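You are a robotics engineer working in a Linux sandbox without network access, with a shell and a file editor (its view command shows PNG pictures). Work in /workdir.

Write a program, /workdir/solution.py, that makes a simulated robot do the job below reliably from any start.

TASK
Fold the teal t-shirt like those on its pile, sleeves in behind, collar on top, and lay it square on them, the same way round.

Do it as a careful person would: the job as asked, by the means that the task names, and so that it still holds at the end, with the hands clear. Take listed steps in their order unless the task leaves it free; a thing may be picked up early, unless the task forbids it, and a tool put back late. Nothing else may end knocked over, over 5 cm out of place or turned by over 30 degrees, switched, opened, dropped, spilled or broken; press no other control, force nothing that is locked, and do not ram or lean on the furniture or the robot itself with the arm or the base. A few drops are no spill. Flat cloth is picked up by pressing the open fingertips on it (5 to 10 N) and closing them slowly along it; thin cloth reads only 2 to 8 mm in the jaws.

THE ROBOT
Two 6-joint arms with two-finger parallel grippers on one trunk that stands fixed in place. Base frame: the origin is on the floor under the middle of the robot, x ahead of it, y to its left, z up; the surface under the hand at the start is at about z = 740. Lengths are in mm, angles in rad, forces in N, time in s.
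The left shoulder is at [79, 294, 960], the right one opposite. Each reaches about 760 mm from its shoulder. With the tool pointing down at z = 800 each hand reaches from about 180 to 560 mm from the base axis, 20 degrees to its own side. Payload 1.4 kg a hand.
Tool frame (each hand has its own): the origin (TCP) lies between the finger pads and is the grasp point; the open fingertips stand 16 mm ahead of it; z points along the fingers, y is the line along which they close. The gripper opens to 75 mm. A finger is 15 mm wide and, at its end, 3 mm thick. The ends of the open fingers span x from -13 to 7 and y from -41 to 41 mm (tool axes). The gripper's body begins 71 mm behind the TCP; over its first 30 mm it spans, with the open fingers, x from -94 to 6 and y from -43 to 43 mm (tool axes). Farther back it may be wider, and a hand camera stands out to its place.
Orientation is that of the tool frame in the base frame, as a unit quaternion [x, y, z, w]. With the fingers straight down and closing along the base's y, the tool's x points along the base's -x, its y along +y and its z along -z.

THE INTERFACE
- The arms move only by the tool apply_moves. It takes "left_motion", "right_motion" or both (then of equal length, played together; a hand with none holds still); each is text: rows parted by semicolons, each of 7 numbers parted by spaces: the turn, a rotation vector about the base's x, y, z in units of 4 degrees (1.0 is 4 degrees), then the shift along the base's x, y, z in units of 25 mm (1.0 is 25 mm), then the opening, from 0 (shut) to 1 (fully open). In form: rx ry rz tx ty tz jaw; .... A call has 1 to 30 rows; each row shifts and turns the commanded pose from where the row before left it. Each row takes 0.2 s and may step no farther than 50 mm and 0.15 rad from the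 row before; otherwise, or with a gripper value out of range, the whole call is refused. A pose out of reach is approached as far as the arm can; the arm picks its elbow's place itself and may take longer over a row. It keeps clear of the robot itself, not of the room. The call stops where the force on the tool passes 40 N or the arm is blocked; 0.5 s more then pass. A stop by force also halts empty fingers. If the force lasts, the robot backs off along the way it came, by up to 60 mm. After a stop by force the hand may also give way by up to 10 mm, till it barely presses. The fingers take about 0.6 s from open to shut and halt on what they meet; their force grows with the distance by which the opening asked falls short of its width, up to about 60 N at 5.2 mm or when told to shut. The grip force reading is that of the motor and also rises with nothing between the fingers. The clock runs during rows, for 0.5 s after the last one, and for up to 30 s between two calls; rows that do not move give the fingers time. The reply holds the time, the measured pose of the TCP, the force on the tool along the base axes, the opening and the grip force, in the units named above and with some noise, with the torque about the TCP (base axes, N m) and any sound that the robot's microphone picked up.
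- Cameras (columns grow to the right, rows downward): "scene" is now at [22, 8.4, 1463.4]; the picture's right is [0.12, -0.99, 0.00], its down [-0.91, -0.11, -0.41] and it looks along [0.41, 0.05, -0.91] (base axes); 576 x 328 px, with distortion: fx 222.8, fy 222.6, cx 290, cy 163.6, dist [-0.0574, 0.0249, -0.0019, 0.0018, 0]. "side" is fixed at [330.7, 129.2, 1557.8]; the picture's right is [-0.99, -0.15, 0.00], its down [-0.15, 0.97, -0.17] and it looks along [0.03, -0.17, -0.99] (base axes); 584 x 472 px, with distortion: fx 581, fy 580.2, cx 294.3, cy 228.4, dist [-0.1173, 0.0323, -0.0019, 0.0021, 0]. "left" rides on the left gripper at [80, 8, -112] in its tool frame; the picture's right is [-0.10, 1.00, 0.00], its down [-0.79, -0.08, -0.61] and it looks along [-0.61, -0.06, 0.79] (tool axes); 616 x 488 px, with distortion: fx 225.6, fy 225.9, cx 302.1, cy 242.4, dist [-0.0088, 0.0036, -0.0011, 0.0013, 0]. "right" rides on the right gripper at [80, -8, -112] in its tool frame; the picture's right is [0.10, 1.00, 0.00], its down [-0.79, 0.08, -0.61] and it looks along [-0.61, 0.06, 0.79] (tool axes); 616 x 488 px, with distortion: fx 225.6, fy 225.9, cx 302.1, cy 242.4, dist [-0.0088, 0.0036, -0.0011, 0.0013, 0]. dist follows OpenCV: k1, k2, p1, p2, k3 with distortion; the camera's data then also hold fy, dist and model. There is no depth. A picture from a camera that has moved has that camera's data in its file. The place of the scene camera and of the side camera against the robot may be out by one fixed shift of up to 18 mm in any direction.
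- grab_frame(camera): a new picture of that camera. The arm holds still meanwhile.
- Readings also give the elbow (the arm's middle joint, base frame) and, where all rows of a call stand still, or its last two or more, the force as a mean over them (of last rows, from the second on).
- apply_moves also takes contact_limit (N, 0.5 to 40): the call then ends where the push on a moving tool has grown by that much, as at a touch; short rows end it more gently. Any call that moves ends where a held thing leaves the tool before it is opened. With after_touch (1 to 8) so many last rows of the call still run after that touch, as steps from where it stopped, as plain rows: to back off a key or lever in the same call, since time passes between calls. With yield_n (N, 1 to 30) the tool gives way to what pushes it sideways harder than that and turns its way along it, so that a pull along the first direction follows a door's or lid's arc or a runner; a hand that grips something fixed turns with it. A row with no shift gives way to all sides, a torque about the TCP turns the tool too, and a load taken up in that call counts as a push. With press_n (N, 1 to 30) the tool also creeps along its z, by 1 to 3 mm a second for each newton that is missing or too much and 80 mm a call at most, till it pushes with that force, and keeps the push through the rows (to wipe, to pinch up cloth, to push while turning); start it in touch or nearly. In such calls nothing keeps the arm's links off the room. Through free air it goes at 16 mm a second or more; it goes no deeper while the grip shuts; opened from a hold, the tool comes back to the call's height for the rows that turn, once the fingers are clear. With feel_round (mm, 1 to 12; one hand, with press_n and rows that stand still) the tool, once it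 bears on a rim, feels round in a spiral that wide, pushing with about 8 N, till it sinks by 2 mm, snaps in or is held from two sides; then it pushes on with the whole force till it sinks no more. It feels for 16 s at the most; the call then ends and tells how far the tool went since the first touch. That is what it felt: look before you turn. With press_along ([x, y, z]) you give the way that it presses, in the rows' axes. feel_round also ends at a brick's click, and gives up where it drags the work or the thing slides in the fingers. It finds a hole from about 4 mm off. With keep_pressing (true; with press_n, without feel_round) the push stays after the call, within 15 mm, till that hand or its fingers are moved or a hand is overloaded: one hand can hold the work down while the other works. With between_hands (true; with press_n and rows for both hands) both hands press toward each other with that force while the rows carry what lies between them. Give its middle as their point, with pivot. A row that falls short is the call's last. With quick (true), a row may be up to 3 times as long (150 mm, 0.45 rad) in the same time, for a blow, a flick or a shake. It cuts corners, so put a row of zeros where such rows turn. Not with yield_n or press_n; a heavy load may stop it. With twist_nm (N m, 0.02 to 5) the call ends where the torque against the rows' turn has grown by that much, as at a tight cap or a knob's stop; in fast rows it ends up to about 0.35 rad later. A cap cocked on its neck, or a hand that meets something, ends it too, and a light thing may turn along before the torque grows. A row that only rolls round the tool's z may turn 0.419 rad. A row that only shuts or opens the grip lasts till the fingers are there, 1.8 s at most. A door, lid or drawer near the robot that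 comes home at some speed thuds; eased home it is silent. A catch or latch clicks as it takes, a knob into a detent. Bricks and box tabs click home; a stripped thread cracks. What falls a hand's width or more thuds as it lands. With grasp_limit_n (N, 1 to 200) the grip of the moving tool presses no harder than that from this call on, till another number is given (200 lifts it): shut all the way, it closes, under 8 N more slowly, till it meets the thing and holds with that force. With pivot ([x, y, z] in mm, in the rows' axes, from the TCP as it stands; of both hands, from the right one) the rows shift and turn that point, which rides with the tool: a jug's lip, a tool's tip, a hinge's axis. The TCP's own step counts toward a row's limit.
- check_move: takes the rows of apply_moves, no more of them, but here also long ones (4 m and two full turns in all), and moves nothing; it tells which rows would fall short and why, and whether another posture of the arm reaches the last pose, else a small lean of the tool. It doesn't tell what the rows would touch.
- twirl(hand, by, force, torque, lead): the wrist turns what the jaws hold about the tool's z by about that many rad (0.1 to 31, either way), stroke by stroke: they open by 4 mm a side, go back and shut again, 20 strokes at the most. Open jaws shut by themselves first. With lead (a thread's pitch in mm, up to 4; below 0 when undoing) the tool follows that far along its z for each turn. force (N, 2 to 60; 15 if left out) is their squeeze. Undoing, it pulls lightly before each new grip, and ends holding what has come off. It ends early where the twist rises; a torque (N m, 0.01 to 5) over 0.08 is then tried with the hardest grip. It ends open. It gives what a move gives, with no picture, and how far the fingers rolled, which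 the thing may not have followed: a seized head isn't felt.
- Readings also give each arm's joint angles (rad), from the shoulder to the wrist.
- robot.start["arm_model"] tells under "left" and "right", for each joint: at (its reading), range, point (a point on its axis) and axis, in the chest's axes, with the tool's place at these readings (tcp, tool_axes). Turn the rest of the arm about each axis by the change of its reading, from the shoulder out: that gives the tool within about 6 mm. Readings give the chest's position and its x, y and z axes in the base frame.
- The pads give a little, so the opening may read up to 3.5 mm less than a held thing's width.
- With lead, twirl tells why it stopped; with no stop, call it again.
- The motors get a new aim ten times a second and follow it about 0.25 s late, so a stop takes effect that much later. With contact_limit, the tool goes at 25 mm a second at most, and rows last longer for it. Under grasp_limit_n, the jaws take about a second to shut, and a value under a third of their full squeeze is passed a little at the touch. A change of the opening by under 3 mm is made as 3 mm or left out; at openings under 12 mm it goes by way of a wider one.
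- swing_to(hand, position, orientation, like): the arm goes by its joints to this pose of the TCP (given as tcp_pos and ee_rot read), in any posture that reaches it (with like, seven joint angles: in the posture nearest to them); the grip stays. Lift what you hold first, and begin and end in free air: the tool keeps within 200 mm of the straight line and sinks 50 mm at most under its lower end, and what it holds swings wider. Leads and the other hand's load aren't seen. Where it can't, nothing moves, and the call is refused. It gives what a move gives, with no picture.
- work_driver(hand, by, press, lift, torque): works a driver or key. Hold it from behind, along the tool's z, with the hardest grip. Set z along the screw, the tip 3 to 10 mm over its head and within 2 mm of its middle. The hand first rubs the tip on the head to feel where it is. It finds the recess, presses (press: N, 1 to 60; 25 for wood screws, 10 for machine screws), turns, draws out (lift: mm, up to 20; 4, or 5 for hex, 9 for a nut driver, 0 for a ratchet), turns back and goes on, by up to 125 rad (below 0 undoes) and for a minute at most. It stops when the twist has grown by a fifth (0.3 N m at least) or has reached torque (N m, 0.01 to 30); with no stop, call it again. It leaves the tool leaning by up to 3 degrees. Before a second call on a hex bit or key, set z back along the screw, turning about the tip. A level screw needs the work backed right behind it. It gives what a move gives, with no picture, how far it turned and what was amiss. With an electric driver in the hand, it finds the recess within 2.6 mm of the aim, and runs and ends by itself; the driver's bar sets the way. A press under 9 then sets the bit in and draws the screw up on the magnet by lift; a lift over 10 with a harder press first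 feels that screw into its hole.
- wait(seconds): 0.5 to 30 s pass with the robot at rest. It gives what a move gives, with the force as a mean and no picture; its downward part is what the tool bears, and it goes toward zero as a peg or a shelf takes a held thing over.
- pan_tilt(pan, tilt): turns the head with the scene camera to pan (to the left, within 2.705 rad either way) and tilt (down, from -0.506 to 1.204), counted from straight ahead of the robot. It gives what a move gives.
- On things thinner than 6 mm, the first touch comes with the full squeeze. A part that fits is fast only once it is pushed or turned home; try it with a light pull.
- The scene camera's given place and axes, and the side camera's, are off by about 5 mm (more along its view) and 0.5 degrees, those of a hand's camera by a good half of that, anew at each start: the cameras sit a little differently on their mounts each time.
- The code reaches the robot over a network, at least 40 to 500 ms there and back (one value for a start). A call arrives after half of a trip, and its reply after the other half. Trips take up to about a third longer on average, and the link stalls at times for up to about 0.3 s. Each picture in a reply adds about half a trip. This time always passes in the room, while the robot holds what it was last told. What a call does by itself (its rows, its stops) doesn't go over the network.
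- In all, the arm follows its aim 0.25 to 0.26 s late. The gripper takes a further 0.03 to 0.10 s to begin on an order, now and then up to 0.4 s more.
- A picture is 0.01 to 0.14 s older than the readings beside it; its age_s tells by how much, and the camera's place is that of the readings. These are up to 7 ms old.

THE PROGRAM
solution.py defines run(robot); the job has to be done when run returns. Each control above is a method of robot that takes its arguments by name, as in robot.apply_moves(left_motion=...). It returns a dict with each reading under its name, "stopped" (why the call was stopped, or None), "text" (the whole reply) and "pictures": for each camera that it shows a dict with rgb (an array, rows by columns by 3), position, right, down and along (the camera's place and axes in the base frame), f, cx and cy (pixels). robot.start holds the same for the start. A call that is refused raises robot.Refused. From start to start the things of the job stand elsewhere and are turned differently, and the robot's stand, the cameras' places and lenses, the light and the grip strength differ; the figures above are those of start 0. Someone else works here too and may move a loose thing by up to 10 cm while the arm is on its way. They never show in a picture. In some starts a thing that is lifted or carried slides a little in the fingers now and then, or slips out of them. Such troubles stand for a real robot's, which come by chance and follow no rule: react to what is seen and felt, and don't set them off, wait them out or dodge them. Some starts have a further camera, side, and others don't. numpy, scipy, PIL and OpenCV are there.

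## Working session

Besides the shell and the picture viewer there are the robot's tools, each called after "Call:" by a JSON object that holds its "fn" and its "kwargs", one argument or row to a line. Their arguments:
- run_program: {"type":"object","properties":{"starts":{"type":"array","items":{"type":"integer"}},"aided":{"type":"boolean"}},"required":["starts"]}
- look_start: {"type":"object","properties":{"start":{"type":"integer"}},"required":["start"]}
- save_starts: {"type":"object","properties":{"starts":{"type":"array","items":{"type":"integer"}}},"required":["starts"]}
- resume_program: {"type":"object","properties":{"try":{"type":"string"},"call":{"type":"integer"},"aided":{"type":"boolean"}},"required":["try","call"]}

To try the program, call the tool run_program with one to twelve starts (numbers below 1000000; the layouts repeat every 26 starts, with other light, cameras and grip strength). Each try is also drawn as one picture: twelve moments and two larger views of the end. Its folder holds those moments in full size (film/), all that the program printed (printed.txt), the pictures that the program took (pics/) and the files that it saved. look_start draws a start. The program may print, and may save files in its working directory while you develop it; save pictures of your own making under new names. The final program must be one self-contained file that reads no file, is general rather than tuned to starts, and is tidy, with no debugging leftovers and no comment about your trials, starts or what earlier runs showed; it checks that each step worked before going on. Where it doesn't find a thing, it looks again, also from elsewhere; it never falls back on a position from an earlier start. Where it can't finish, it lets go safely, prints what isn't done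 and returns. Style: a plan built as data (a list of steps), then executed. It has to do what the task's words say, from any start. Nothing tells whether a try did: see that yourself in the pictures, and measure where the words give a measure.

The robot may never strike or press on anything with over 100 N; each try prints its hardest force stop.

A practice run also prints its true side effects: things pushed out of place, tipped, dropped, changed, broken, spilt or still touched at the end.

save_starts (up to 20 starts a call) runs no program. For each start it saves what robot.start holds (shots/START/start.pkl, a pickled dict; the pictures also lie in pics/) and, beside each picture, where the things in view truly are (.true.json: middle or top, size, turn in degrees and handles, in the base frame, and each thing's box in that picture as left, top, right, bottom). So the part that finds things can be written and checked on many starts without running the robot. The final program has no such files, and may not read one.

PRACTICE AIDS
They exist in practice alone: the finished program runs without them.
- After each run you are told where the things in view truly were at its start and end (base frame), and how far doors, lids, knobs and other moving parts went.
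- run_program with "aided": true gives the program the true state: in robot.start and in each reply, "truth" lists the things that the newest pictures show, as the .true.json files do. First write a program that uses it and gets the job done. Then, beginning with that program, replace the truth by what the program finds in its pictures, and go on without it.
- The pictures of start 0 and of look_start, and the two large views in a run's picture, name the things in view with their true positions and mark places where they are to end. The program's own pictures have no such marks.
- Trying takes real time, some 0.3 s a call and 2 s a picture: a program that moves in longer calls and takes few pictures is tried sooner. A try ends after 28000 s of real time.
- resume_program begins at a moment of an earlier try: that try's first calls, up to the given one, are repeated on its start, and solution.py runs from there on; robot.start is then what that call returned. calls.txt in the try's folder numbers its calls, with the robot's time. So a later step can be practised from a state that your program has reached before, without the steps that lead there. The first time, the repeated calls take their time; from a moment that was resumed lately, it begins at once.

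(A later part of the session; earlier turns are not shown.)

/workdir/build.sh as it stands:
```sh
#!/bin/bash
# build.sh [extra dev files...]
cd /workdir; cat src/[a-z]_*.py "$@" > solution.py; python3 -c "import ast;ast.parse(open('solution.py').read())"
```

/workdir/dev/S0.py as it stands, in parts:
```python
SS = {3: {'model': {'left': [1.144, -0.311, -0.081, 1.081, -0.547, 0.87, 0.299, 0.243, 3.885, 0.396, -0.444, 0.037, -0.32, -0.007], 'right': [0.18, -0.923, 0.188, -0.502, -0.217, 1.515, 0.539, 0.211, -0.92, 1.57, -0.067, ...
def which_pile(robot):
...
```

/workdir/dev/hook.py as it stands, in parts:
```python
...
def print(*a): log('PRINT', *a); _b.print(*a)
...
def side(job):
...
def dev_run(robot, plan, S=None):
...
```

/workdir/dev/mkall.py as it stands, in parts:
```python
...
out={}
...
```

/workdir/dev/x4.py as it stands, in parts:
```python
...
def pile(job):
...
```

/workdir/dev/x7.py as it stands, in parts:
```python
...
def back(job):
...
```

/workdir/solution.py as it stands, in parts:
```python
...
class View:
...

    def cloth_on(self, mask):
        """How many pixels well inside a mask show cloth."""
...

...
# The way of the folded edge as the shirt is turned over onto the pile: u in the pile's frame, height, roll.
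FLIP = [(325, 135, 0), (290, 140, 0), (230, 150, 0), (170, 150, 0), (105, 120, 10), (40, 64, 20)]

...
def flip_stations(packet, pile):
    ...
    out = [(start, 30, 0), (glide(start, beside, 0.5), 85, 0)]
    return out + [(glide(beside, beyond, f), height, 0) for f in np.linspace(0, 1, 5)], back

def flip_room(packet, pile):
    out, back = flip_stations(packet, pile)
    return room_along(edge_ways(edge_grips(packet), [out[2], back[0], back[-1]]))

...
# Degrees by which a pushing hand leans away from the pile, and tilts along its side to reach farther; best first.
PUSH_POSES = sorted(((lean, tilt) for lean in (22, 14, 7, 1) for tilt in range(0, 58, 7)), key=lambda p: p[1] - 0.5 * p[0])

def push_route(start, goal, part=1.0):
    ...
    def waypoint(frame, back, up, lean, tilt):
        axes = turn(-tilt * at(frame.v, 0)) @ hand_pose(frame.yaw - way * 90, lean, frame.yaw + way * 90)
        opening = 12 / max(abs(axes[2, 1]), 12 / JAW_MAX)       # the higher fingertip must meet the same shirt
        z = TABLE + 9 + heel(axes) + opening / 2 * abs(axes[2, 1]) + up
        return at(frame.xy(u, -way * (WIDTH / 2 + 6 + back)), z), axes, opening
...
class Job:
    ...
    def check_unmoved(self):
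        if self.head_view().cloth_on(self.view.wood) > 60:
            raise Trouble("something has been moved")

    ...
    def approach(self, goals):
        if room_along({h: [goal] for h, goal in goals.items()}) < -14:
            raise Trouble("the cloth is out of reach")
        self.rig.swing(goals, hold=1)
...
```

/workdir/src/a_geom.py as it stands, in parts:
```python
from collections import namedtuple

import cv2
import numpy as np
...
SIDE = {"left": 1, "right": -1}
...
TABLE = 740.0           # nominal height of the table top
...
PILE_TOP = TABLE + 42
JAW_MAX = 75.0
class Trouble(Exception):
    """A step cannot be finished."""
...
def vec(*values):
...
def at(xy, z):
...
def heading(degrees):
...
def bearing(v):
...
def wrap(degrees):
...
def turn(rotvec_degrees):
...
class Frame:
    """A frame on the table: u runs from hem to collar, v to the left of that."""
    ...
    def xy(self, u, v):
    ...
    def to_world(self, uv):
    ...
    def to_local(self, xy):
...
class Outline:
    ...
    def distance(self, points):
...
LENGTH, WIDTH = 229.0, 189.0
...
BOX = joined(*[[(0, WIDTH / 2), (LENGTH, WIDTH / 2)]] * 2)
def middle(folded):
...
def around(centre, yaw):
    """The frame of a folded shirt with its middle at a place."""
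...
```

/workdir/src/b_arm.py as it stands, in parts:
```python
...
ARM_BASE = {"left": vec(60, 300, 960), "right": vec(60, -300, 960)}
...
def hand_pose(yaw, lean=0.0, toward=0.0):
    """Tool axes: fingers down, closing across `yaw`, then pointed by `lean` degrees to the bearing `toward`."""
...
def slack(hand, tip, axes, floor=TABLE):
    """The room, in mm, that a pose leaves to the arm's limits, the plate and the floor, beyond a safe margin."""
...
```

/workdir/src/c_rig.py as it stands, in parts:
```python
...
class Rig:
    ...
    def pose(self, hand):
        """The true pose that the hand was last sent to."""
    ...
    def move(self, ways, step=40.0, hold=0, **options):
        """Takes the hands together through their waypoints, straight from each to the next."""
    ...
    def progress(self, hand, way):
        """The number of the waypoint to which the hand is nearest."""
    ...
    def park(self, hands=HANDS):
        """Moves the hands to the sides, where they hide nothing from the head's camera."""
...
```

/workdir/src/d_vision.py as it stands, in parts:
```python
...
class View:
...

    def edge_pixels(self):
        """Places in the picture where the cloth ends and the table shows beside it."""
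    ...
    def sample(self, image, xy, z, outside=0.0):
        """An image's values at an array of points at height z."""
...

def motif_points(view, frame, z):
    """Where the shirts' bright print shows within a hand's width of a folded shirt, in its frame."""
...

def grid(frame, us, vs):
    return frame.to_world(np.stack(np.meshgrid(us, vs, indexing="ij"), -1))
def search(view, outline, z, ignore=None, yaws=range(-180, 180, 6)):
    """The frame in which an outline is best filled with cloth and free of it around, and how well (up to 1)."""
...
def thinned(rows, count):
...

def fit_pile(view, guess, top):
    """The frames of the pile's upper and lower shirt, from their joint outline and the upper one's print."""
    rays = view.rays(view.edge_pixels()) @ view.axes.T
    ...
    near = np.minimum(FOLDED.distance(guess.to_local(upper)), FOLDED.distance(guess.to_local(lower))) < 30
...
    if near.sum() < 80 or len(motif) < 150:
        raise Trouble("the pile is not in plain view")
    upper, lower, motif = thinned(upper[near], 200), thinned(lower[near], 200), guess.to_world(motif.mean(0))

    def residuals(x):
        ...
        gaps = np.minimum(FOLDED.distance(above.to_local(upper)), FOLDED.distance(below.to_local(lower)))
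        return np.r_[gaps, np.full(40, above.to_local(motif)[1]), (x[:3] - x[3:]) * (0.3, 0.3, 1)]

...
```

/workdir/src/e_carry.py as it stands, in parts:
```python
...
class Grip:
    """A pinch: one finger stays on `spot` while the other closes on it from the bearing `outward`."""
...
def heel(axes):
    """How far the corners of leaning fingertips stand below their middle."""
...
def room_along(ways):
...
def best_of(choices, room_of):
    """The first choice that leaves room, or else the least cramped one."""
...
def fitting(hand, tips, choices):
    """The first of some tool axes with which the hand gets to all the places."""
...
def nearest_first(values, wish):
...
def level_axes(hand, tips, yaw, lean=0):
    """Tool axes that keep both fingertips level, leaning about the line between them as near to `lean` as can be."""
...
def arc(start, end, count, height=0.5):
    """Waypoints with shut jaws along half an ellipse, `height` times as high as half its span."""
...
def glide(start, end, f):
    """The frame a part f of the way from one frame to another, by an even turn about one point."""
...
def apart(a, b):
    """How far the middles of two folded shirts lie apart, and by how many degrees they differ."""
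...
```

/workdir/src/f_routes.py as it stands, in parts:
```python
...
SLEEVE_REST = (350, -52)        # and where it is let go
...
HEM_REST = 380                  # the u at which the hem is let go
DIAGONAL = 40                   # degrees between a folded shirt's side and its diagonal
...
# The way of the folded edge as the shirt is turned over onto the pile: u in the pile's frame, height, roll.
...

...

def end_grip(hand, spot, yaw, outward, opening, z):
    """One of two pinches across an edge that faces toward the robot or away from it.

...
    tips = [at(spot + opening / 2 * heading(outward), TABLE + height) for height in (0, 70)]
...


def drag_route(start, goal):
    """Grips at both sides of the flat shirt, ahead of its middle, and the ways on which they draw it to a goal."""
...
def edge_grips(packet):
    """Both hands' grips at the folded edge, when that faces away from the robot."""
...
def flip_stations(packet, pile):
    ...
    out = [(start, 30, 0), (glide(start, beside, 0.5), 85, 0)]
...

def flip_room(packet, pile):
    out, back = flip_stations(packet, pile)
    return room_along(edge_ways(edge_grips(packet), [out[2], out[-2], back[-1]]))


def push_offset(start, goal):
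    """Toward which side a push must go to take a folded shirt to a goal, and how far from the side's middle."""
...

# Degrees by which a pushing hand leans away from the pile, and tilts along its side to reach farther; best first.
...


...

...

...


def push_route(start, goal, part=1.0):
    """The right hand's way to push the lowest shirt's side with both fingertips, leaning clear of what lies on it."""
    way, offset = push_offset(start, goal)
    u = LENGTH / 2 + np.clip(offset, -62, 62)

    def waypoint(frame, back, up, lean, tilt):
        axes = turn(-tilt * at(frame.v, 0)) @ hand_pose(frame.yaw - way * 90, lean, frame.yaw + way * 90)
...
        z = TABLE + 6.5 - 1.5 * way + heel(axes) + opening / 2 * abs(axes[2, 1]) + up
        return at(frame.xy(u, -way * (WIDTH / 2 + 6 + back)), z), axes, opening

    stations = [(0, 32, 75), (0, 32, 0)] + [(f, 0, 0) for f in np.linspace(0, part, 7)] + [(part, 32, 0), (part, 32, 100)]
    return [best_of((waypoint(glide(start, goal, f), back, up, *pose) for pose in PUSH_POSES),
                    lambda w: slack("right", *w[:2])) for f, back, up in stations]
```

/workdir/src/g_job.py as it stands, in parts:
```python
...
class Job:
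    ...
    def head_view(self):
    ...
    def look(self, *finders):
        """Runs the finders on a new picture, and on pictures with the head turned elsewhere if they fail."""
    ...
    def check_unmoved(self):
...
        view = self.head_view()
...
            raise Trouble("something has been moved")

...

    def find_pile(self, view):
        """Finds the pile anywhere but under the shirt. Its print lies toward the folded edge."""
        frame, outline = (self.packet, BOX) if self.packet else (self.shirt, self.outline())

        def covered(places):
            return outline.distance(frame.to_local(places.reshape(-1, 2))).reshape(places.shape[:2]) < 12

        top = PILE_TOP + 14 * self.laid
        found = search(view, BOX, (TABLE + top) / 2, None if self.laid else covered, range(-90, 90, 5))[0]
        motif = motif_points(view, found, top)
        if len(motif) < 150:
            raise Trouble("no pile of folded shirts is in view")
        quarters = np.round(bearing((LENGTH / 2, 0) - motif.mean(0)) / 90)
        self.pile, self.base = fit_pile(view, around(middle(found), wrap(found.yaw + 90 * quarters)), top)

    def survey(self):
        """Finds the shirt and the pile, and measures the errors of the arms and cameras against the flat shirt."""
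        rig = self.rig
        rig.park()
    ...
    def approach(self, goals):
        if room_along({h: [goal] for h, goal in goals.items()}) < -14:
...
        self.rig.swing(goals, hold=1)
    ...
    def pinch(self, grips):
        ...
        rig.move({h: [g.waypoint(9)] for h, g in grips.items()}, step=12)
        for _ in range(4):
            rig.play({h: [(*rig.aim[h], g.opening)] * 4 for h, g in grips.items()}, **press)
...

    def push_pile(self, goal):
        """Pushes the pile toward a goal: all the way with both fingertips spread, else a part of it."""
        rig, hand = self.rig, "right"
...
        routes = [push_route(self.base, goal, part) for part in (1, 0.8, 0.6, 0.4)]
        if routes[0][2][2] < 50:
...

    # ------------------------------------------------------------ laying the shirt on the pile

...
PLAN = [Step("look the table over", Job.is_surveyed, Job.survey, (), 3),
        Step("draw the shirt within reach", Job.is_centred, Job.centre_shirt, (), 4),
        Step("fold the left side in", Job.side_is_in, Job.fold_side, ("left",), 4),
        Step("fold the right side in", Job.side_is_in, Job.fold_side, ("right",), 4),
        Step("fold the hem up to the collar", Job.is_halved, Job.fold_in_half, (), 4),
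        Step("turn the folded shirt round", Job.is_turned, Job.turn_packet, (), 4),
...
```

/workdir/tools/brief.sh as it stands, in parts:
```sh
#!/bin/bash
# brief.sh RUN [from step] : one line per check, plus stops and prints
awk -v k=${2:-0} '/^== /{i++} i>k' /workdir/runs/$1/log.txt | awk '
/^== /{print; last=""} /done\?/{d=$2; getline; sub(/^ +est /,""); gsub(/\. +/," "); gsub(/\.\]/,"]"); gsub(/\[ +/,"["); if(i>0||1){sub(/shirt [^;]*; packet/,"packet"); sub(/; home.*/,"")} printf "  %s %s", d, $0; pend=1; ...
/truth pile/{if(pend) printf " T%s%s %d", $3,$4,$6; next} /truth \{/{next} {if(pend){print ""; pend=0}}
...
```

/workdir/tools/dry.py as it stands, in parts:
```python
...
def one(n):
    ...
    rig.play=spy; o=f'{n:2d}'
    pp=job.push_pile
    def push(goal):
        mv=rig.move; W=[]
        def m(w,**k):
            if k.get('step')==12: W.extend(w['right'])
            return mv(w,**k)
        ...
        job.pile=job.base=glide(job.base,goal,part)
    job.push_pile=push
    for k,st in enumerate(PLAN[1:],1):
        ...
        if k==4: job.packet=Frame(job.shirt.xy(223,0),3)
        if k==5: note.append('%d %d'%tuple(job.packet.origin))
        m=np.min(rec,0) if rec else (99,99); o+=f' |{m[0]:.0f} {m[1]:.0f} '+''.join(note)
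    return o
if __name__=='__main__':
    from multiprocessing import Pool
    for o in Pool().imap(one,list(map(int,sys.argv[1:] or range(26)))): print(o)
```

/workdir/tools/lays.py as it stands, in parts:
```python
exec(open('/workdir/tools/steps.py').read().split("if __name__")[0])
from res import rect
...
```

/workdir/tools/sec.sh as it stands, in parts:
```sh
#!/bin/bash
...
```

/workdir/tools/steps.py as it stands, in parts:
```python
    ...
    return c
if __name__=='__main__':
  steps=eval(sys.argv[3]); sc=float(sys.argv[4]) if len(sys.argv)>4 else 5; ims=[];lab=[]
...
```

View /workdir/view/a.png

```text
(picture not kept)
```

```bash
cd /workdir && ls runs | tail -2 && python3 - <<'E'
s=open('src/f_routes.py').read()
s=s.replace("FLIP = [(325, 135, 0), (290, 140, 0), (230, 150, 0), (170, 150, 0), (105, 120, 10), (40, 64, 20)]",
"FLIP = [(325, 135, 0), (290, 140, 0), (230, 150, 0), (170, 150, 0), (100, 118, 10), (50, 76, 20), (22, 62, 25)]")
s=s.replace('''def end_grip(hand, spot, yaw, outward, opening, z):
    """One of two pinches across an edge that faces toward the robot or away from it. The hands lean apart."""
    tips = [at(spot + opening / 2 * heading(outward), TABLE + height) for height in (0, 70)]
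    return Grip(spot, outward, level_axes(hand, tips, yaw - SIDE[hand] * 90, 25), opening, z)''',
'''def end_grip(hand, spot, yaw, outward, opening, z):
    """One of two pinches across an edge that faces toward the robot or away from it.

    The hands lean apart, and the outer finger dips a little so as not to ride over the edge."""
    tips = [at(spot + opening / 2 * heading(outward), TABLE + height) for height in (0, 70)]
    leans = (hand_pose(yaw - SIDE[hand] * 90, t, yaw - SIDE[hand] * 90) for t in nearest_first(range(-40, 52, 2), 25))
    axes = fitting(hand, tips, (turn(DIP * at(heading(outward + 90), 0)) @ axes for axes in leans))
    return Grip(spot, outward, axes, opening, z)''')
s=s.replace("HEM_REST = 380 ","DIP = 2.5                       # degrees\nHEM_REST = 380 ")
s=s.replace('''    return out + [(glide(beside, beyond, f), height, 0) for f in np.linspace(0, 1, 5)], back''',
'''    past = Frame(beyond.xy(0, -18), pile.yaw)       # the collar end trails by this much
    return out + [(glide(beside, past, f), height, 0) for f in np.linspace(0, 1, 5)] + back[:1], back[1:]''')
s=s.replace("[out[2], back[0], back[-1]]","[out[2], out[-2], back[-1]]")
s=s.replace("for lean in (22, 14, 7, 1) for tilt","for lean in (9, 5, 1) for tilt")
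s=s.replace('''        opening = 12 / max(abs(axes[2, 1]), 12 / JAW_MAX)       # the higher fingertip must meet the same shirt
        z = TABLE + 9 + heel(axes)''','''        opening = 9 / max(abs(axes[2, 1]), 9 / JAW_MAX)         # the higher fingertip must meet the same shirt
        z = TABLE + 6.5 - 1.5 * way + heel(axes)''')
s=s.replace('''def push_route(start''','''def stopovers(start, goal, farthest_left):
    """Places by way of which the pile gets to a goal that one push can't take it to, the best first."""
    (x0, y0), (x1, y1) = middle(start), middle(goal)
    places = [around(vec(x, y), yaw) for x in np.linspace(x0, x1, 7) for yaw in range(-32, 25, 8)
              for y in np.arange(farthest_left, min(y0, y1, -440) - 60, -35) if abs(y - y0) > 50 < abs(y - y1)]

    def effort(place):
        offsets = abs(push_offset(start, place)[1]), abs(push_offset(place, goal)[1])
        return max(1.3 * offsets[0], offsets[1]) + 0.04 * (apart(start, place)[0] + apart(place, goal)[0])

    return sorted(places, key=effort)[:40]


def push_route(start''')
open('src/f_routes.py','w').write(s)
s=open('src/g_job.py').read()
s=s.replace('''        if self.head_view().cloth_on(self.view.wood) > 60:
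            raise Trouble("something has been moved")''','''        """Makes sure that no cloth has come to lie where the table was bare when the move was planned."""
        places = grid(Frame((0, 0), 0), np.arange(180, 900, 4.0), np.arange(-720, 480, 4.0))
        bare = cv2.erode((self.view.sample(self.view.wood, places, TABLE) > 0.5).astype(np.uint8), np.ones((5, 5))) > 0
        beside = cv2.dilate((self.view.sample(self.view.teal, places, TABLE) > 0).astype(np.uint8), np.ones((15, 15))) > 0
        view = self.head_view()
        if np.sum(bare & beside & (view.sample(view.teal, places, TABLE) > 0)) > 60:
            raise Trouble("something has been moved")''')
s=s.replace('''        rig, hand = self.rig, "right"
        routes = [''','''        rig, hand = self.rig, "right"
        if abs(push_offset(self.base, goal)[1]) > 72:
            goal = best_of(stopovers(self.base, goal, -170 if self.laid else middle(goal)[1] - 20),
                           lambda place: room_along({hand: push_route(self.base, place)}) + 6)
        routes = [''')
s=s.replace('raise Trouble("the cloth is out of reach")','raise Trouble("the place is out of reach")')
open('src/g_job.py','w').write(s)
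s=open('src/d_vision.py').read()
a=s.index("    def cloth_on("); b=s.index("    def edge_pixels")
open('src/d_vision.py','w').write(s[:a]+s[b:])
E
python3 tools/dry.py 0 1 2 12 13 20 23 | cut -d'|' -f1,5- 
cat > dev/x9.py <<'E'
def run(robot):
    n=which_pile(robot); dev_run(robot,PLAN[FROM:TO],SS[n])
E
python3 dev/mkall.py 025 5 9,3,13,20,1 > dev/S0.py; echo "FROM,TO=6,9" >> dev/S0.py; ./build.sh dev/hook.py dev/S0.py dev/x9.py
```

```text
025_start9
026_start3
 0 |1 59  |0 283 496 60 |7 393 (425 -164 3|p0.8 o89 w73)(425 -164 3|p1.0 o88 w75) |1 72  |3 305 (520 -360 -25|p1.0 o-52 w75)
 1 |2 61  |0 333 497 60 |1 537 (350 -164 3|p1.0 o-22 w75) |-1 72  |0 285 (403 -489 16|p1.0 o-4 w75)
 2 |1 60  |0 315 500 62 |4 542 (365 -162 3|p0.4 o-3 w25)(365 -162 3|p1.0 o-3 w75) |-1 72  |-3 290 (441 -503 15|p1.0 o-9 w75)
12 |1 60  |0 315 500 62 |1 548 (410 -162 3|p0.4 o31 w37)(425 -162 3|p1.0 o25 w75) |1 72  |19 326 (463 -567 -18|p1.0 o-15 w75)
13 |1 60  |0 315 500 62 |0 548 (410 -162 3|p0.4 o25 w13)(425 -162 3|p1.0 o19 w75) |1 72  |23 324 (530 -531 3|p1.0 o-21 w75)
20 |1 60  |0 315 500 62 |0 442 (425 -162 3|p0.6 o104 w25)(425 -162 3|p1.0 o104 w75) |1 72  |0 320 (585 -436 -29|p0.6 o-73 w75)(585 -436 -29|p1.0 o-73 w73)
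23 |1 60  |0 315 500 62 |1 548 (425 -162 3|p0.4 o16 w19)(425 -162 3|p1.0 o16 w75) |1 72  |23 324 (523 -467 10|p1.0 o-21 w75)9 call 92
3 call 101
13 call 123
20 call 101
1 call 92
```

Call:
{"fn": "resume_program", "kwargs": {
  "try": "025_start9",
  "call": 92,
  "aided": true
}}

```text
start 9: the program ran to its end; ended at 226 s after 39 calls; force stops 0; side effects: none; picture: runs/027_start9/film.png
truly, at the start (base frame, mm): teal t-shirt middle [490.0, 33.0, 742.0], its own corners (two of the hem, then the upper outer ends) [[254.0, -126.0, 742.0], [264.0, 207.0, 742.0], [613.0, 282.0, 743.0], [597.0, -223.0, 743.0]], the middle of its top edge [693.0, 27.0, 742.0], 100% lying open; folded teal t-shirt middle [423.0, -406.0, 771.0], turned -117.0 degrees; folded teal t-shirt middle [432.0, -403.0, 750.0], turned -119.0 degrees
truly, at the end (base frame, mm): teal t-shirt middle [410.0, -382.0, 796.0], its own corners (two of the hem, then the upper outer ends) [[514.0, -383.0, 786.0], [455.0, -457.0, 787.0], [467.0, -374.0, 799.0], [426.0, -446.0, 798.0]], the middle of its top edge [514.0, -434.0, 783.0], 28% lying open; folded teal t-shirt middle [418.0, -384.0, 771.0], turned -122.0 degrees; folded teal t-shirt middle [424.0, -387.0, 750.0], turned -122.0 degrees
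```

Call:
{"fn": "resume_program", "kwargs": {
  "try": "025_start3",
  "call": 101,
  "aided": true
}}

```text
start 3: the program ran to its end; ended at 268 s after 64 calls; force stops 0; side effects: tee pile was pushed out of place; picture: runs/028_start3/film.png
truly, at the start (base frame, mm): teal t-shirt middle [425.0, -92.0, 742.0], its own corners (two of the hem, then the upper outer ends) [[214.0, -284.0, 742.0], [176.0, 47.0, 742.0], [511.0, 171.0, 743.0], [568.0, -330.0, 743.0]], the middle of its top edge [627.0, -69.0, 742.0], 100% lying open; folded teal t-shirt middle [382.0, -457.0, 771.0], turned -67.0 degrees; folded teal t-shirt middle [390.0, -450.0, 750.0], turned -69.0 degrees
truly, at the end (base frame, mm): teal t-shirt middle [424.0, 69.0, 752.0], its own corners (two of the hem, then the upper outer ends) [[332.0, 144.0, 767.0], [328.0, 9.0, 759.0], [401.0, 142.0, 747.0], [396.0, 10.0, 750.0]], the middle of its top edge [310.0, 76.0, 742.0], 26% lying open
slide the pile within reach: no pile of folded shirts is in view
slide the pile within reach: no pile of folded shirts is in view
slide the pile within reach: no pile of folded shirts is in view
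slide the pile within reach: no pile of folded shirts is in view
slide the pile within reach: no pile of folded shirts is in view
slide the pile within reach: no pile of folded shirts is in view
FAILED slide the pile within reach
```

Call:
{"fn": "resume_program", "kwargs": {
  "try": "025_start20",
  "call": 101,
  "aided": true
}}

```text
start 20: the program ran to its end; ended at 232 s after 36 calls; force stops 0; side effects: tee pile was pushed out of place; picture: runs/029_start20/film.png
truly, at the start (base frame, mm): teal t-shirt middle [591.0, 49.0, 742.0], its own corners (two of the hem, then the upper outer ends) [[317.0, -33.0, 742.0], [426.0, 282.0, 742.0], [782.0, 250.0, 743.0], [617.0, -227.0, 743.0]], the middle of its top edge [782.0, -17.0, 742.0], 100% lying open
truly, at the end (base frame, mm): teal t-shirt middle [417.0, 89.0, 752.0], its own corners (two of the hem, then the upper outer ends) [[354.0, 181.0, 774.0], [347.0, -8.0, 742.0], [380.0, 132.0, 754.0], [362.0, 37.0, 752.0]], the middle of its top edge [298.0, 116.0, 742.0], 28% lying open
slide the pile within reach: the place is out of reach
slide the pile within reach: the place is out of reach
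FAILED slide the pile within reach
```

Call:
{"fn": "resume_program", "kwargs": {
  "try": "025_start13",
  "call": 123,
  "aided": true
}}

```text
start 13: the program ran to its end; ended at 419 s after 71 calls; force stops 0; side effects: tee pile was pushed out of place; picture: runs/030_start13/film.png
truly, at the start (base frame, mm): teal t-shirt middle [536.0, -44.0, 742.0], its own corners (two of the hem, then the upper outer ends) [[347.0, -257.0, 742.0], [273.0, 67.0, 742.0], [592.0, 228.0, 743.0], [704.0, -264.0, 743.0]], the middle of its top edge [734.0, 1.0, 742.0], 100% lying open
truly, at the end (base frame, mm): teal t-shirt middle [380.0, 88.0, 751.0], its own corners (two of the hem, then the upper outer ends) [[290.0, 149.0, 764.0], [293.0, 6.0, 751.0], [341.0, 119.0, 751.0], [350.0, 25.0, 749.0]], the middle of its top edge [266.0, 88.0, 742.0], 28% lying open
lay the shirt on the pile: the fingers get no hold of the cloth
lay the shirt on the pile: the fingers get no hold of the cloth
lay the shirt on the pile: something has been moved
FAILED lay the shirt on the pile
```

```bash
cd /workdir; for r in 027_start9 028_start3 029_start20 030_start13; do echo "#$r"; tools/brief.sh $r 0 | grep -v "^==\|PRINT" | sed 's/packet[^;]*; //' | head -7;  grep -h "push_pile" runs/$r/log.txt | grep -v "swing\|head_view" | awk 'NR%3==2' | sed -e 's/push_pile<//' -e 's/  */ /g' | cut -c1-90; done; tools/sec.sh 030_start13 1 150 | grep "pinch.*[lr]8 \|pinch.*[lr]4 " | head -8
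```

```text
#027_start9
  False pile [424 -403] -28; base [437 -405] -30 T[423,-406, -27 T[432,-403, -29
  True pile [473 -163] 4; base [487 -161] 4
  False pile [473 -163] 4; base [487 -161] 4
  True pile [473 -163] 4; base [487 -161] 4
  False pile [483 -169] 11; base [485 -161] 5
  True pile [424 -391] -26; base [430 -387] -32 T[418,-384, -32 T[424,-387, -32
[97] fetch_pile t=157 |r27 [ 482 -262 745] e[-1 -3 -2] F[-2 -0 1] w75.1 g0
[125] return_pile t=217 |r27 [ 500 -322 742] e[ 1 2 -7] F[ 2 0 -0] w73.7 g0
#028_start3
  False pile [382 -456] 21; base [385 -453] 19 T[382,-457, 23 T[390,-450, 21
  FAILED
[106] fetch_pile t=197 |r30 [ 345 -286 746] e[ 0 -1 -1] F[ 1 -1 -1] w74.9 g0
#029_start20
  False pile [573 -434] -27; base [588 -436] -29
  False pile [593 -376] -4; base [620 -378] -6
  False pile [593 -402] 2; base [606 -402] -1
  False pile [564 -303] 5; base [581 -304] 3
  False pile [591 -435] 19; base [603 -435] 18
  False pile [591 -435] 19; base [603 -436] 18
  False pile [591 -435] 19; base [603 -436] 18
[106] fetch_pile t=168 |r15 [ 632 -476 749] e[ 0 1 -2] F[-4 1 1] w18.9 g0
[113] fetch_pile t=184 |r10 [ 602 -299 752] e[ 1 4 -3] F[ 3 1 -1] w74.0 g0
[120] fetch_pile t=200 |r15 [ 605 -399 749] e[ 1 0 -2] F[ 4 -2 -0] w36.9 g0
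[127] fetch_pile t=219 |r25 [ 546 -351 753] e[ 1 4 -1] F[-0 -1 1] w11.3 g0
#030_start13
  False pile [514 -540] 2; base [528 -540] -0 T[518,-539, 5 T[530,-531, 3
  False pile [500 -378] 2; base [515 -382] 1 T[501,-377, 5 T[511,-375, 3
  True pile [483 -140] 4; base [497 -138] 4
  False pile [483 -140] 4; base [497 -138] 4
  False pile [483 -140] 4; base [497 -138] 4
  False pile [483 -140] 4; base [497 -138] 4
  False pile [483 -140] 4; base [497 -138] 4
[128] fetch_pile t=273 |r21 [ 516 -482 745] e[ 2 -2 -1] F[-3 1 1] w74.0 g0
[135] fetch_pile t=293 |r27 [ 472 -243 745] e[ 0 -1 -2] F[ 2 -2 -1] w74.0 g0
[146] pinch t=315 |l4 [497 175 747] e[-1 2 -9] F[-1 1 6] w53.8 g0 |r4 [523 40 759] e[2 2 0] F[0 0 6] w54 g0
[147] pinch t=318 |l8 [479 168 746] e[ 8 -0 -10] F[3 2 9] w0 g37 |r8 [516 42 759] e[18 7 1] F[4 1 7] w0 g41 A5 q[0.48, 1.12, 0, 1.06, 0.61, 0.8, -1.15
[151] pinch t=324 |l4 [488 172 747] e[ 0 1 -9] F[ 0 -0 8] w54 g0 |r4 [515 40 758] e[4 4 0] F[-2 1 9] w53.5 g0
[152] pinch t=326 |l8 [470 166 749] e[ 9 -1 -8] F[3 2 9] w7 g6 |r8 [509 42 759] e[22 9 1] F[1 0 7] w0 g38 A6 q[0.49, 1.08, 0, 1.15, 0.55, 0.81, -1.15]
[156] pinch t=332 |r4 [506 40 759] e[5 5 1] F[-0 2 9] w54 g0
[157] pinch t=335 |r8 [500 42 761] e[22 10 2] F[3 1 8] w0 g42 A7 q[0.5, 1.03, 0, 1.24, 0.49, 0.8, -1.14] want[0.49, 1.02, 1.26, 0.57, 0.78, -1.11]
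[168] pinch t=362 |l4 [498 175 746] e[ -0 3 -10] F[ 0 -0 8] w54.2 g0 |r4 [526 43 757] e[ 5 5 -1] F[-3 0 9] w54 g0
[169] pinch t=364 |l8 [491 172 745] e[ 19 3 -13] F[3 3 6] w0 g43 A4 q[0.23, 0.85, 0, 1.51, 0.65, 1.19, -1.16] want[-0.24, 0.83, 1.51, 0.75, -0.4, 1.15
```

```bash
cd /workdir && cat > /tmp/v.py <<'E'
exec(open('/workdir/tools/steps.py').read().split("if __name__")[0])
for P in ((517,106,-170),(526,62,-185),(528,62,-194),(507,68,-183)):
    G=edge_grips(Frame(P[:2],P[2])); print(P,[round(np.degrees(np.arccos(-g.axes[2,2]))) for g in G.values()])
a=[f for k,w,f in shots('028_start3','scene') if w.startswith('head_view<look')][1]
b=[f for k,w,f in shots('030_start13','scene') if w.startswith('head_view<check')][2]
S=states('028_start3')[0]; v=headview(a,S); pk=Frame(S['packet'][:2],S['packet'][2])
cov=lambda p: BOX.distance(pk.to_local(p.reshape(-1,2))).reshape(p.shape[:2])<12
F,m=search(v,BOX,761,cov,range(-90,90,5)); print(middle(F),F.yaw,m,len(motif_points(v,F,782)),v.motif.sum())
from res import rect
S9=states('027_start9')[1]; f=[f for i,w,f in shots('027_start9','side') if i==1][0]
c=rect(cam(f,S9),np.array(S9['pile'][:2]),S9['pile'][2],795,(280,-40),(140,-140))
cv2.imwrite('/workdir/view/a.png',np.hstack([cv2.resize(cv2.imread(x)[50:210,200:360],None,fx=2,fy=2,interpolation=cv2.INTER_CUBIC) for x in (a,b)]+[c]))
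E
python3 /tmp/v.py
```

```text
(517, 106, -170) [24, 48]
(526, 62, -185) [24, 26]
(528, 62, -194) [28, 24]
(507, 68, -183) [24, 24]
[ 385. -460.] 20.0 0.8460642697782855 1182 426
```

View /workdir/view/a.png

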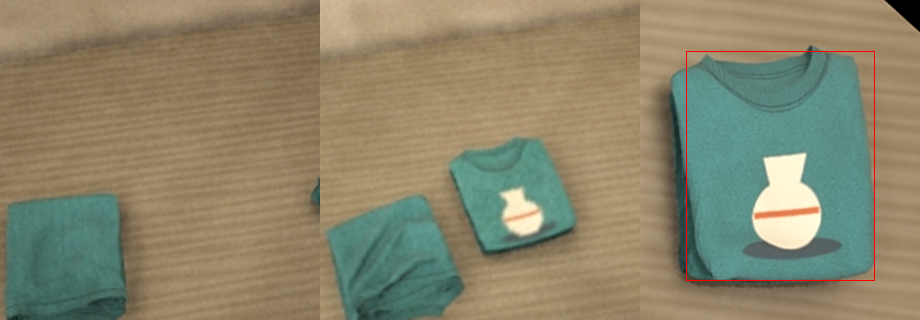

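```bash
cd /workdir && grep -v "STATE\|truth" runs/028_start3/log.txt | sed -n '5,22p' | cut -c1-110; cat > /tmp/v.py <<'E'
exec(open('/workdir/tools/steps.py').read().split("if __name__")[0])
L=shots('028_start3','scene'); print([w for k,w,f in L][:5])
a=L[3][2]
S=states('028_start3')[0]; v=headview(a,S); pk=Frame(S['packet'][:2],S['packet'][2])
cov=lambda p: BOX.distance(pk.to_local(p.reshape(-1,2))).reshape(p.shape[:2])<12
F,m=search(v,BOX,761,cov,range(-90,90,5)); print(middle(F),F.yaw,m,len(motif_points(v,F,782)),v.motif.sum(),pk.origin)
cv2.imwrite('/workdir/view/a.png',cv2.imread(a))
E
python3 /tmp/v.py
```

```text
   est shirt [254. -12.] -1; packet [526.  65.] -186; pile [ 382. -456.] 21; base [ 385. -453.] 19; home [ 385
[103] swing<approach  t=188 |r9 [ 417 -580  819] e[ 1  2 -1] F[ 2 -2 -1] w74.9 g0
[104] head_view<check_unmoved scene
[105] push_pile<fetch_pile  t=190 |r4 [ 417 -581  747] e[1 1 1] F[-2  2  1] w74.9 g0
[106] push_pile<fetch_pile  t=197 |r30 [ 345 -286  746] e[ 0 -1 -1] F[ 1 -1 -1] w74.9 g0
[107] push_pile<fetch_pile  t=198 |r3 [ 342 -256  745] e[-0 -1 -2] F[-0 -1 -0] w74.9 g0
[108] push_pile<fetch_pile  t=201 |r7 [ 344 -285  847] e[ 0  1 -0] F[-1  0  0] w74.9 g0
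[109] swing<park  t=204 |r9 [ 143 -555  948] e[-1  2 -2] F[-1 -1  1] w40.1 g0
[110] head_view<look scene
[111] look<pile_is_near  t=206
[112] head_view<look scene
[113] look<pile_is_near  t=208
[114] head_view<look scene
[115] look<pile_is_near  t=211
[116] head_view<look scene
PRINT slide the pile within reach: no pile of folded shirts is in view
[117] swing<park  t=212 |l1 [282 454 945] e[ 1 -1 -5] F[ 0  1 -0] w40.3 g0 |r1 [ 143 -556  949] e[-0  1 -1] F[
[118] look<pile_is_near  t=214
['head_view<look', 'head_view<check_unmoved', 'head_view<look', 'head_view<look', 'head_view<look']
[405.  75.] -5.0 0.8210704935752831 0 583 [ 440.8 -155.9]
```

View /workdir/view/a.png

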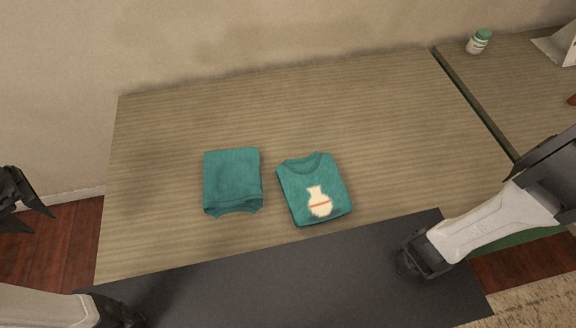

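```bash
cd /workdir && python3 - <<'E'
s=open('src/f_routes.py').read()
a=s.index("def end_grip"); b=s.index("def drag_route")
s=s[:a]+'''def end_grip(hand, spot, yaw, outward, opening, z):
    """One of two pinches across an edge that faces toward the robot or away from it.

    The hands lean apart, though not so far that a camera would come down on the pile; to reach farther they
    toe in. The outer finger dips a little so as not to ride over the edge."""
    def grip(toe, lean):
        across, way = yaw - SIDE[hand] * (90 - toe), outward + SIDE[hand] * toe
        return Grip(spot, way, turn(DIP * at(heading(way + 90), 0)) @ hand_pose(across, lean, across), opening, z)

    grips = (grip(toe, lean) for toe in (0, 8, 16, 24, 32) for lean in (25, 28, 22, 31, 18, 12))
    return best_of(grips, lambda g: room_along({hand: [g.waypoint(0), g.waypoint(70)]}))


'''+s[b:]
a=s.index("def push_offset")
s=s[:a]+'''# Degrees by which a pushing hand leans away from the pile, and tilts along its side to reach farther; best first.
PUSH_POSES = sorted(((lean, tilt) for lean in (9, 5, 1) for tilt in range(0, 58, 7)), key=lambda p: p[1] - 0.5 * p[0])
GYRATION = 80           # of the pile's friction on the table
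Push = namedtuple("Push", "start length swing")       # the length counts to the pile's left, the swing in degrees


def pushed(push, f=1.0):
    """Where the pile is after a part f of a push on its side. It runs like a cart, straight or along an arc."""
    chord = f * push.length * np.sinc(f * push.swing / 360) * heading(push.start.yaw + 90 + f * push.swing / 2)
    return around(middle(push.start) + chord, push.start.yaw + f * push.swing)


def push_to(start, y, yaw):
    """The push that ends at a given y and yaw."""
    step = middle(pushed(Push(start, 1, yaw - start.yaw))) - middle(start)
    return Push(start, (y - middle(start)[1]) / step[1], yaw - start.yaw)


def push_offset(push):
    """How far from the middle of its side the pile has to be pushed."""
    return GYRATION**2 * np.radians(push.swing) / (push.length or 1e-6)


def push_waypoint(push, f, back=0, up=0):
    """The right hand with both fingertips low at the pile's side. Its tilt may leave them little room to spread."""
    frame, way = pushed(push, f), np.sign(push.length)
    place = frame.xy(LENGTH / 2 + push_offset(push), -way * (WIDTH / 2 + 4 + back))

    def waypoint(lean, tilt):
        axes = turn(-tilt * at(frame.v, 0)) @ hand_pose(frame.yaw - way * 90, lean, frame.yaw + way * 90)
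        opening = 9 / max(abs(axes[2, 1]), 9 / JAW_MAX)
        return at(place, TABLE + 6.5 - 1.5 * way + heel(axes) + opening / 2 * abs(axes[2, 1]) + up), axes, opening

    return best_of((waypoint(*pose) for pose in PUSH_POSES), lambda w: slack("right", *w[:2]))


def plan_pushes(start, y, yaws, misfit, will_do, limit):
    """The fewest pushes that take the pile to a given y and one of the yaws, never farther left than the limit.

    Of the places whose misfit is under 1, the best is taken that will do."""
    def allowed(push):
        (x, y), yaw = middle(pushed(push)), push.start.yaw + push.swing
        return abs(push_offset(push)) < 62 and 315 < x < 620 and -580 < y < limit + 1 and abs(yaw) < 46

    def effort(plan):
        stretch = [np.linalg.norm(middle(pushed(push)) - ARM_BASE["right"][:2]) for push in plan]
        return misfit(pushed(plan[-1])) + sum(abs(push_offset(push)) for push in plan) / 150 + max(stretch) / 200

    @cache
    def in_reach(push):
        return room_along({"right": [push_waypoint(push, 0, 30, 70), push_waypoint(push, 0.5), push_waypoint(push, 1)]}) > -6

    openings = [([], start)]
    for _ in range(3):
        plans = [plan + [push_to(end, y, yaw)] for plan, end in openings for yaw in yaws]
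        plans = [plan for plan in plans if misfit(pushed(plan[-1])) < 1 and allowed(plan[-1])]
        for plan in sorted(plans, key=effort)[:200]:
            if all(map(in_reach, plan)) and will_do(pushed(plan[-1])):
                return plan
        further = [(plan, Push(end, length, swing)) for plan, end in openings[:60]
                   for length in (-140, -70, 70, 120, 190) for swing in range(-48, 49, 12)]
        openings = [(plan + [push], pushed(push)) for plan, push in further if allowed(push)]
    raise Trouble("no way is found to slide the pile")
'''
open('src/f_routes.py','w').write(s)

s=open('src/g_job.py').read()
a=s.index("    def push_pile"); b=s.index("    # ------------------------------------------------------------ laying")
s=s[:a]+'''    def push_pile(self, push):
        """Makes a push; only its beginning if the fingertips can't spread enough to steer the pile."""
        rig, hand = self.rig, "right"
        steers = min(push_waypoint(push, f)[2] for f in (0, 0.5, 1)) > 45
        part = 1 if steers else min(1, 90 / abs(push.length))
        self.approach({hand: push_waypoint(push, 0, 30, 70)})
        if rig.move({hand: [push_waypoint(push, 0, 30)]}, step=20):
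            rig.move({hand: [push_waypoint(push, f) for f in np.linspace(0, part, 7)]}, step=12)
        tip, axes = rig.pose(hand)
        back = -25 * np.sign(push.length) * pushed(push, part).v
        rig.move({hand: [(tip + at(back, z), axes, rig.opening[hand]) for z in (4, 90)]}, step=25)
        rig.park([hand])

    def pile_is_near(self):
        self.look(self.find_pile, self.find_packet)
        self.home = self.home or self.base
        return abs(self.pile.yaw - 3) < 20 and flip_room(self.packet, self.pile) > -4

    def fetch_pile(self):
        """Slides the pile up beside the folded shirt, where both hands reach over it."""
        def misfit(place):
            return abs(middle(place)[0] - 415) / 95 + abs(place.yaw - 5) / 60

        def will_do(place):
            return flip_room(self.packet, around(middle(place) + (0, -8), place.yaw)) > 0

        y = self.packet.to_world(BOX.corners)[:, 1].min() - 128
        self.push_pile(plan_pushes(self.base, y, range(-10, 19, 4), misfit, will_do, y)[0])

    def pile_is_home(self):
        self.look(self.find_pile)
        distance, degrees = apart(self.base, self.home)
        return distance < 25 and degrees < 20

    def return_pile(self):
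        def misfit(place):
            return np.hypot(*np.divide(apart(place, self.home), (18, 18)))

        yaws = self.home.yaw + np.arange(-16, 17, 2)
        self.push_pile(plan_pushes(self.base, middle(self.home)[1], yaws, misfit, bool, -100)[0])

'''+s[b:]
a=s.index("    def find_pile"); b=s.index("    def survey")
s=s[:a]+'''    def find_pile(self, view):
        """Finds the pile by the print on its top, which lies toward the folded edge."""
        top = PILE_TOP + 14 * self.laid
        motif = find_motif(view, top)
        frame, outline = (self.packet, BOX) if self.packet else (self.shirt, self.outline())

        def elsewhere(places):
            away = np.linalg.norm(places - motif, axis=-1)
            near = (away > 90) & (away < 240) & (not self.laid)
            away[near] += 240 * (outline.distance(frame.to_local(places[near])) < 12)
            return away > 240

        found = search(view, BOX, (TABLE + top) / 2, elsewhere, range(-90, 90, 5))[0]
        quarters = np.round(bearing((LENGTH / 2, 0) - found.to_local(motif)) / 90)
        guess = around(middle(found), wrap(found.yaw + 90 * quarters))
        self.pile, self.base = fit_pile(view, guess, motif, top, 5 if self.laid else 0.3)

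'''+s[b:]
open('src/g_job.py','w').write(s)

s=open('src/d_vision.py').read()
a=s.index("def motif_points"); b=s.index("def grid")
s=s[:a]+'''def find_motif(view, z):
    """The middle of the largest patch of bright print on the cloth, taken to lie at height z."""
    places = grid(Frame((0, 0), 0), np.arange(150, 950, 2.0), np.arange(-850, 500, 2.0))
    patches = (view.sample(view.motif, places, z) > 0.5).astype(np.uint8)
    _, labels = cv2.connectedComponents(cv2.morphologyEx(patches, cv2.MORPH_CLOSE, np.ones((7, 7))))
    sizes = np.bincount(labels.ravel())[1:]
    if not len(sizes) or sizes.max() < 250:
        raise Trouble("no pile of folded shirts is in view")
    return places[labels == np.argmax(sizes) + 1].mean(0)


'''+s[b:]
s=s.replace('''def fit_pile(view, guess, top):
    """The frames of the pile's upper and lower shirt, from their joint outline and the upper one's print."""''','''def fit_pile(view, guess, motif, top, tie):
    """The frames of the pile's upper and lower shirt, from their joint outline and the middle of the print.

    `tie` is the weight given to their lying alike."""''')
s=s.replace('''    motif = motif_points(view, guess, top)
    if near.sum() < 80 or len(motif) < 150:''','''    if near.sum() < 80:''')
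s=s.replace("upper, lower, motif = thinned(upper[near], 200), thinned(lower[near], 200), guess.to_world(motif.mean(0))","upper, lower = thinned(upper[near], 200), thinned(lower[near], 200)")
s=s.replace("(x[:3] - x[3:]) * (0.3, 0.3, 1)]","np.tile((x[:3] - x[3:]) * (1, 1, 3) * tie / 4, 16)]")
open('src/d_vision.py','w').write(s)
s=open('src/a_geom.py').read()
s=s.replace("from collections import namedtuple\n","from collections import namedtuple\nfrom functools import cache\n")
open('src/a_geom.py','w').write(s)
s=open('tools/dry.py').read()
a=s.index("    pp=job.push_pile"); b=s.index("    job.push_pile=push")
s=s[:a]+'''    pp=job.push_pile
    def push(p):
        pp(p); w=min(push_waypoint(p,f)[2] for f in (0,.5,1)); part=1 if w>45 else min(1,90/abs(p.length))
        job.pile=job.base=e=pushed(p,part); note.append('(%d %d %d w%d)'%(*middle(e),e.yaw,w))
'''+s[b:]
s=s.replace("for _ in range(4):","for _ in range(8):").replace("if k==5: note.append('%d %d'%tuple(job.packet.origin))","if k==5: job.packet=Frame(job.packet.origin+(22,8),job.packet.yaw-5)").replace("if __name__=='__main__':\n    from","if __name__=='__main__':\n    from")
open('tools/dry.py','w').write(s)
E
python3 --version; time python3 tools/dry.py | cut -d'|' -f1,5,7-
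```

```text
Python 3.13.15
 0 |0 66  |-29 496 (503 -496 11 w75)(484 -408 12 w19)(414 -153 18 w73) |0 60  |6 296 (471 -281 30 w75)(500 -416 -6 w75)(515 -359 -25 w75)
 1 |3 69  |0 544 (380 -305 -17 w75)(400 -153 2 w75) |0 76  |1 322 (390 -292 -10 w75)(399 -489 15 w75)
 2 |2 67  |-18 537 (414 -417 14 w37)(375 -151 2 w75) |0 69  |0 300 (425 -502 14 w75)
 3 |2 67  |3 523 (347 -151 -10 w75) |-2 76  |-2 305 (376 -457 21 w75)
 4 |2 67  |1 532 (339 -151 2 w75) |-2 82  |27 277 (352 -499 2 w75)
 5 |2 67  |5 545 (446 -151 18 w75) |-0 81  |23 323 (457 -447 -14 w75)
 6 |2 70  |27 545 (441 -148 6 w75) |0 82  |4 353 (424 -301 -19 w75)
 7 |2 67  |-23 545 (498 -337 18 w37)(437 -151 18 w75) |0 81  |-10 306 (465 -215 30 w75)(495 -426 -14 w75)
 8 |0 70  |2 540 (402 -150 2 w75) |0 75  |22 315 (456 -390 23 w75)
 9 |1 69  |27 545 (443 -151 18 w75) |0 81  |19 323 (423 -405 -27 w75)
10 |2 67  |-23 546 (508 -379 10 w37)(450 -151 18 w73) |0 81  |25 325 (500 -468 0 w75)
11 |2 67  |-5 538 (344 -311 -30 w75)(384 -151 2 w75) |-0 74  |15 317 (360 -288 -22 w75)(331 -495 6 w75)
12 |2 67  |-30 546 (485 -479 -10 w37)(463 -151 18 w73) |0 81  |14 329 (463 -566 -18 w75)
13 |2 67  |-35 546 (522 -441 6 w15)(509 -352 9 w37)(459 -151 18 w75) |0 81  |21 328 (530 -530 3 w75)
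14 |2 67  |7 525 (333 -151 -2 w75) |-1 81  |1 268 (338 -221 10 w75)(398 -492 15 w75)
15 |2 67  |27 543 (418 -151 18 w75) |0 81  |27 307 (427 -409 -14 w75)
16 |2 67  |2 538 (410 -151 -6 w75) |0 82  |3 341 (391 -521 0 w75)
17 |2 67  |27 544 (407 -151 6 w75) |1 75  |19 317 (381 -487 -15 w75)
18 |2 67  |-21 536 (401 -452 9 w37)(371 -151 2 w75) |-1 58  |-3 298 (408 -539 9 w75)
19 |2 67  |22 535 (366 -151 2 w75) |-1 57  |27 291 (402 -379 16 w75)
20 |2 67  |-23 529 (546 -517 -21 w25)(551 -429 14 w13)(528 -342 15 w19)(470 -151 18 w73) |0 81  |-23 329 (539 -271 42 w75)(580 -351 11 w25)(574 -435 -19 w25)
21 |2 67  |27 544 (416 -151 10 w75) |0 82  |16 318 (396 -353 -21 w75)
22 |0 67  |6 544 (418 -153 14 w75) |1 76  |27 311 (459 -398 5 w75)
23 |2 67  |-26 545 (505 -378 12 w25)(444 -151 18 w73) |0 81  |27 321 (522 -466 10 w75)
24 |2 67  |27 533 (348 -151 2 w75) |-2 82  |27 282 (359 -377 4 w75)
25 |2 67  |27 545 (444 -151 18 w75) |1 81  |20 323 (428 -429 -25 w75)
real	0m16.211s
user	0m31.396s
sys	0m0.131s
```

```bash
cd /workdir && python3 - <<'E'
s=open('src/g_job.py').read()
a=s.index("        self.approach({hand: push_waypoint(push, 0, 30, 70)})"); b=s.index("        rig.park([hand])\n\n    def pile_is_near")
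s=s[:a]+'''        stages = np.linspace(0, part, 9)
        way = [push_waypoint(push, f) for f in stages]
        self.approach({hand: push_waypoint(push, 0, 30, 70)})
        if rig.move({hand: [push_waypoint(push, 0, 30)]}, step=20):
            rig.move({hand: way}, step=12)
        reached = stages[rig.progress(hand, way)]
        rig.move({hand: [push_waypoint(push, reached, 25, up) for up in (4, 85)]}, step=25)
'''+s[b:]
s=s.replace("abs(middle(place)[0] - 415) / 95 + abs(place.yaw - 5) / 60","np.hypot((middle(place)[0] - 415) / 90, (place.yaw - 2) / 20)").replace("range(-10, 19, 4)","range(-10, 15, 4)")
open('src/g_job.py','w').write(s)
E
python3 tools/dry.py 0 2 3 7 10 12 13 18 20 23| cut -d'|' -f1,7-; ./build.sh dev/hook.py dev/S0.py dev/x9.py
```

```text
 0 |1 496 (503 -496 11 w75)(486 -408 10 w19)(448 -153 6 w75) |1 76  |2 310 (476 -216 42 w75)(511 -360 -15 w73)
 2 |0 537 (414 -417 14 w37)(375 -151 2 w75) |0 69  |0 300 (425 -502 14 w75)
 3 |3 524 (336 -151 -6 w75) |-2 74  |-2 287 (376 -456 21 w75)
 7 |1 546 (498 -337 18 w37)(458 -151 6 w75) |0 82  |2 324 (479 -217 30 w75)(498 -425 -20 w75)
10 |1 547 (508 -379 10 w37)(467 -151 10 w73) |0 82  |0 346 (500 -468 2 w75)
12 |0 548 (485 -479 -11 w37)(477 -151 14 w73) |1 82  |2 353 (463 -567 -18 w75)
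13 |0 547 (523 -441 5 w15)(512 -351 8 w37)(473 -151 14 w75) |0 82  |7 346 (530 -531 3 w75)
18 |0 535 (399 -452 11 w25)(375 -151 -2 w75) |-2 82  |8 305 (385 -290 10 w75)(422 -540 7 w75)
20 |0 529 (546 -517 -21 w25)(551 -429 14 w13)(529 -341 14 w19)(480 -151 14 w73) |1 82  |1 334 (541 -276 38 w75)(577 -357 9 w25)(571 -435 -19 w25)
23 |0 547 (507 -378 10 w25)(467 -151 10 w73) |0 82  |3 345 (523 -467 10 w75)
```

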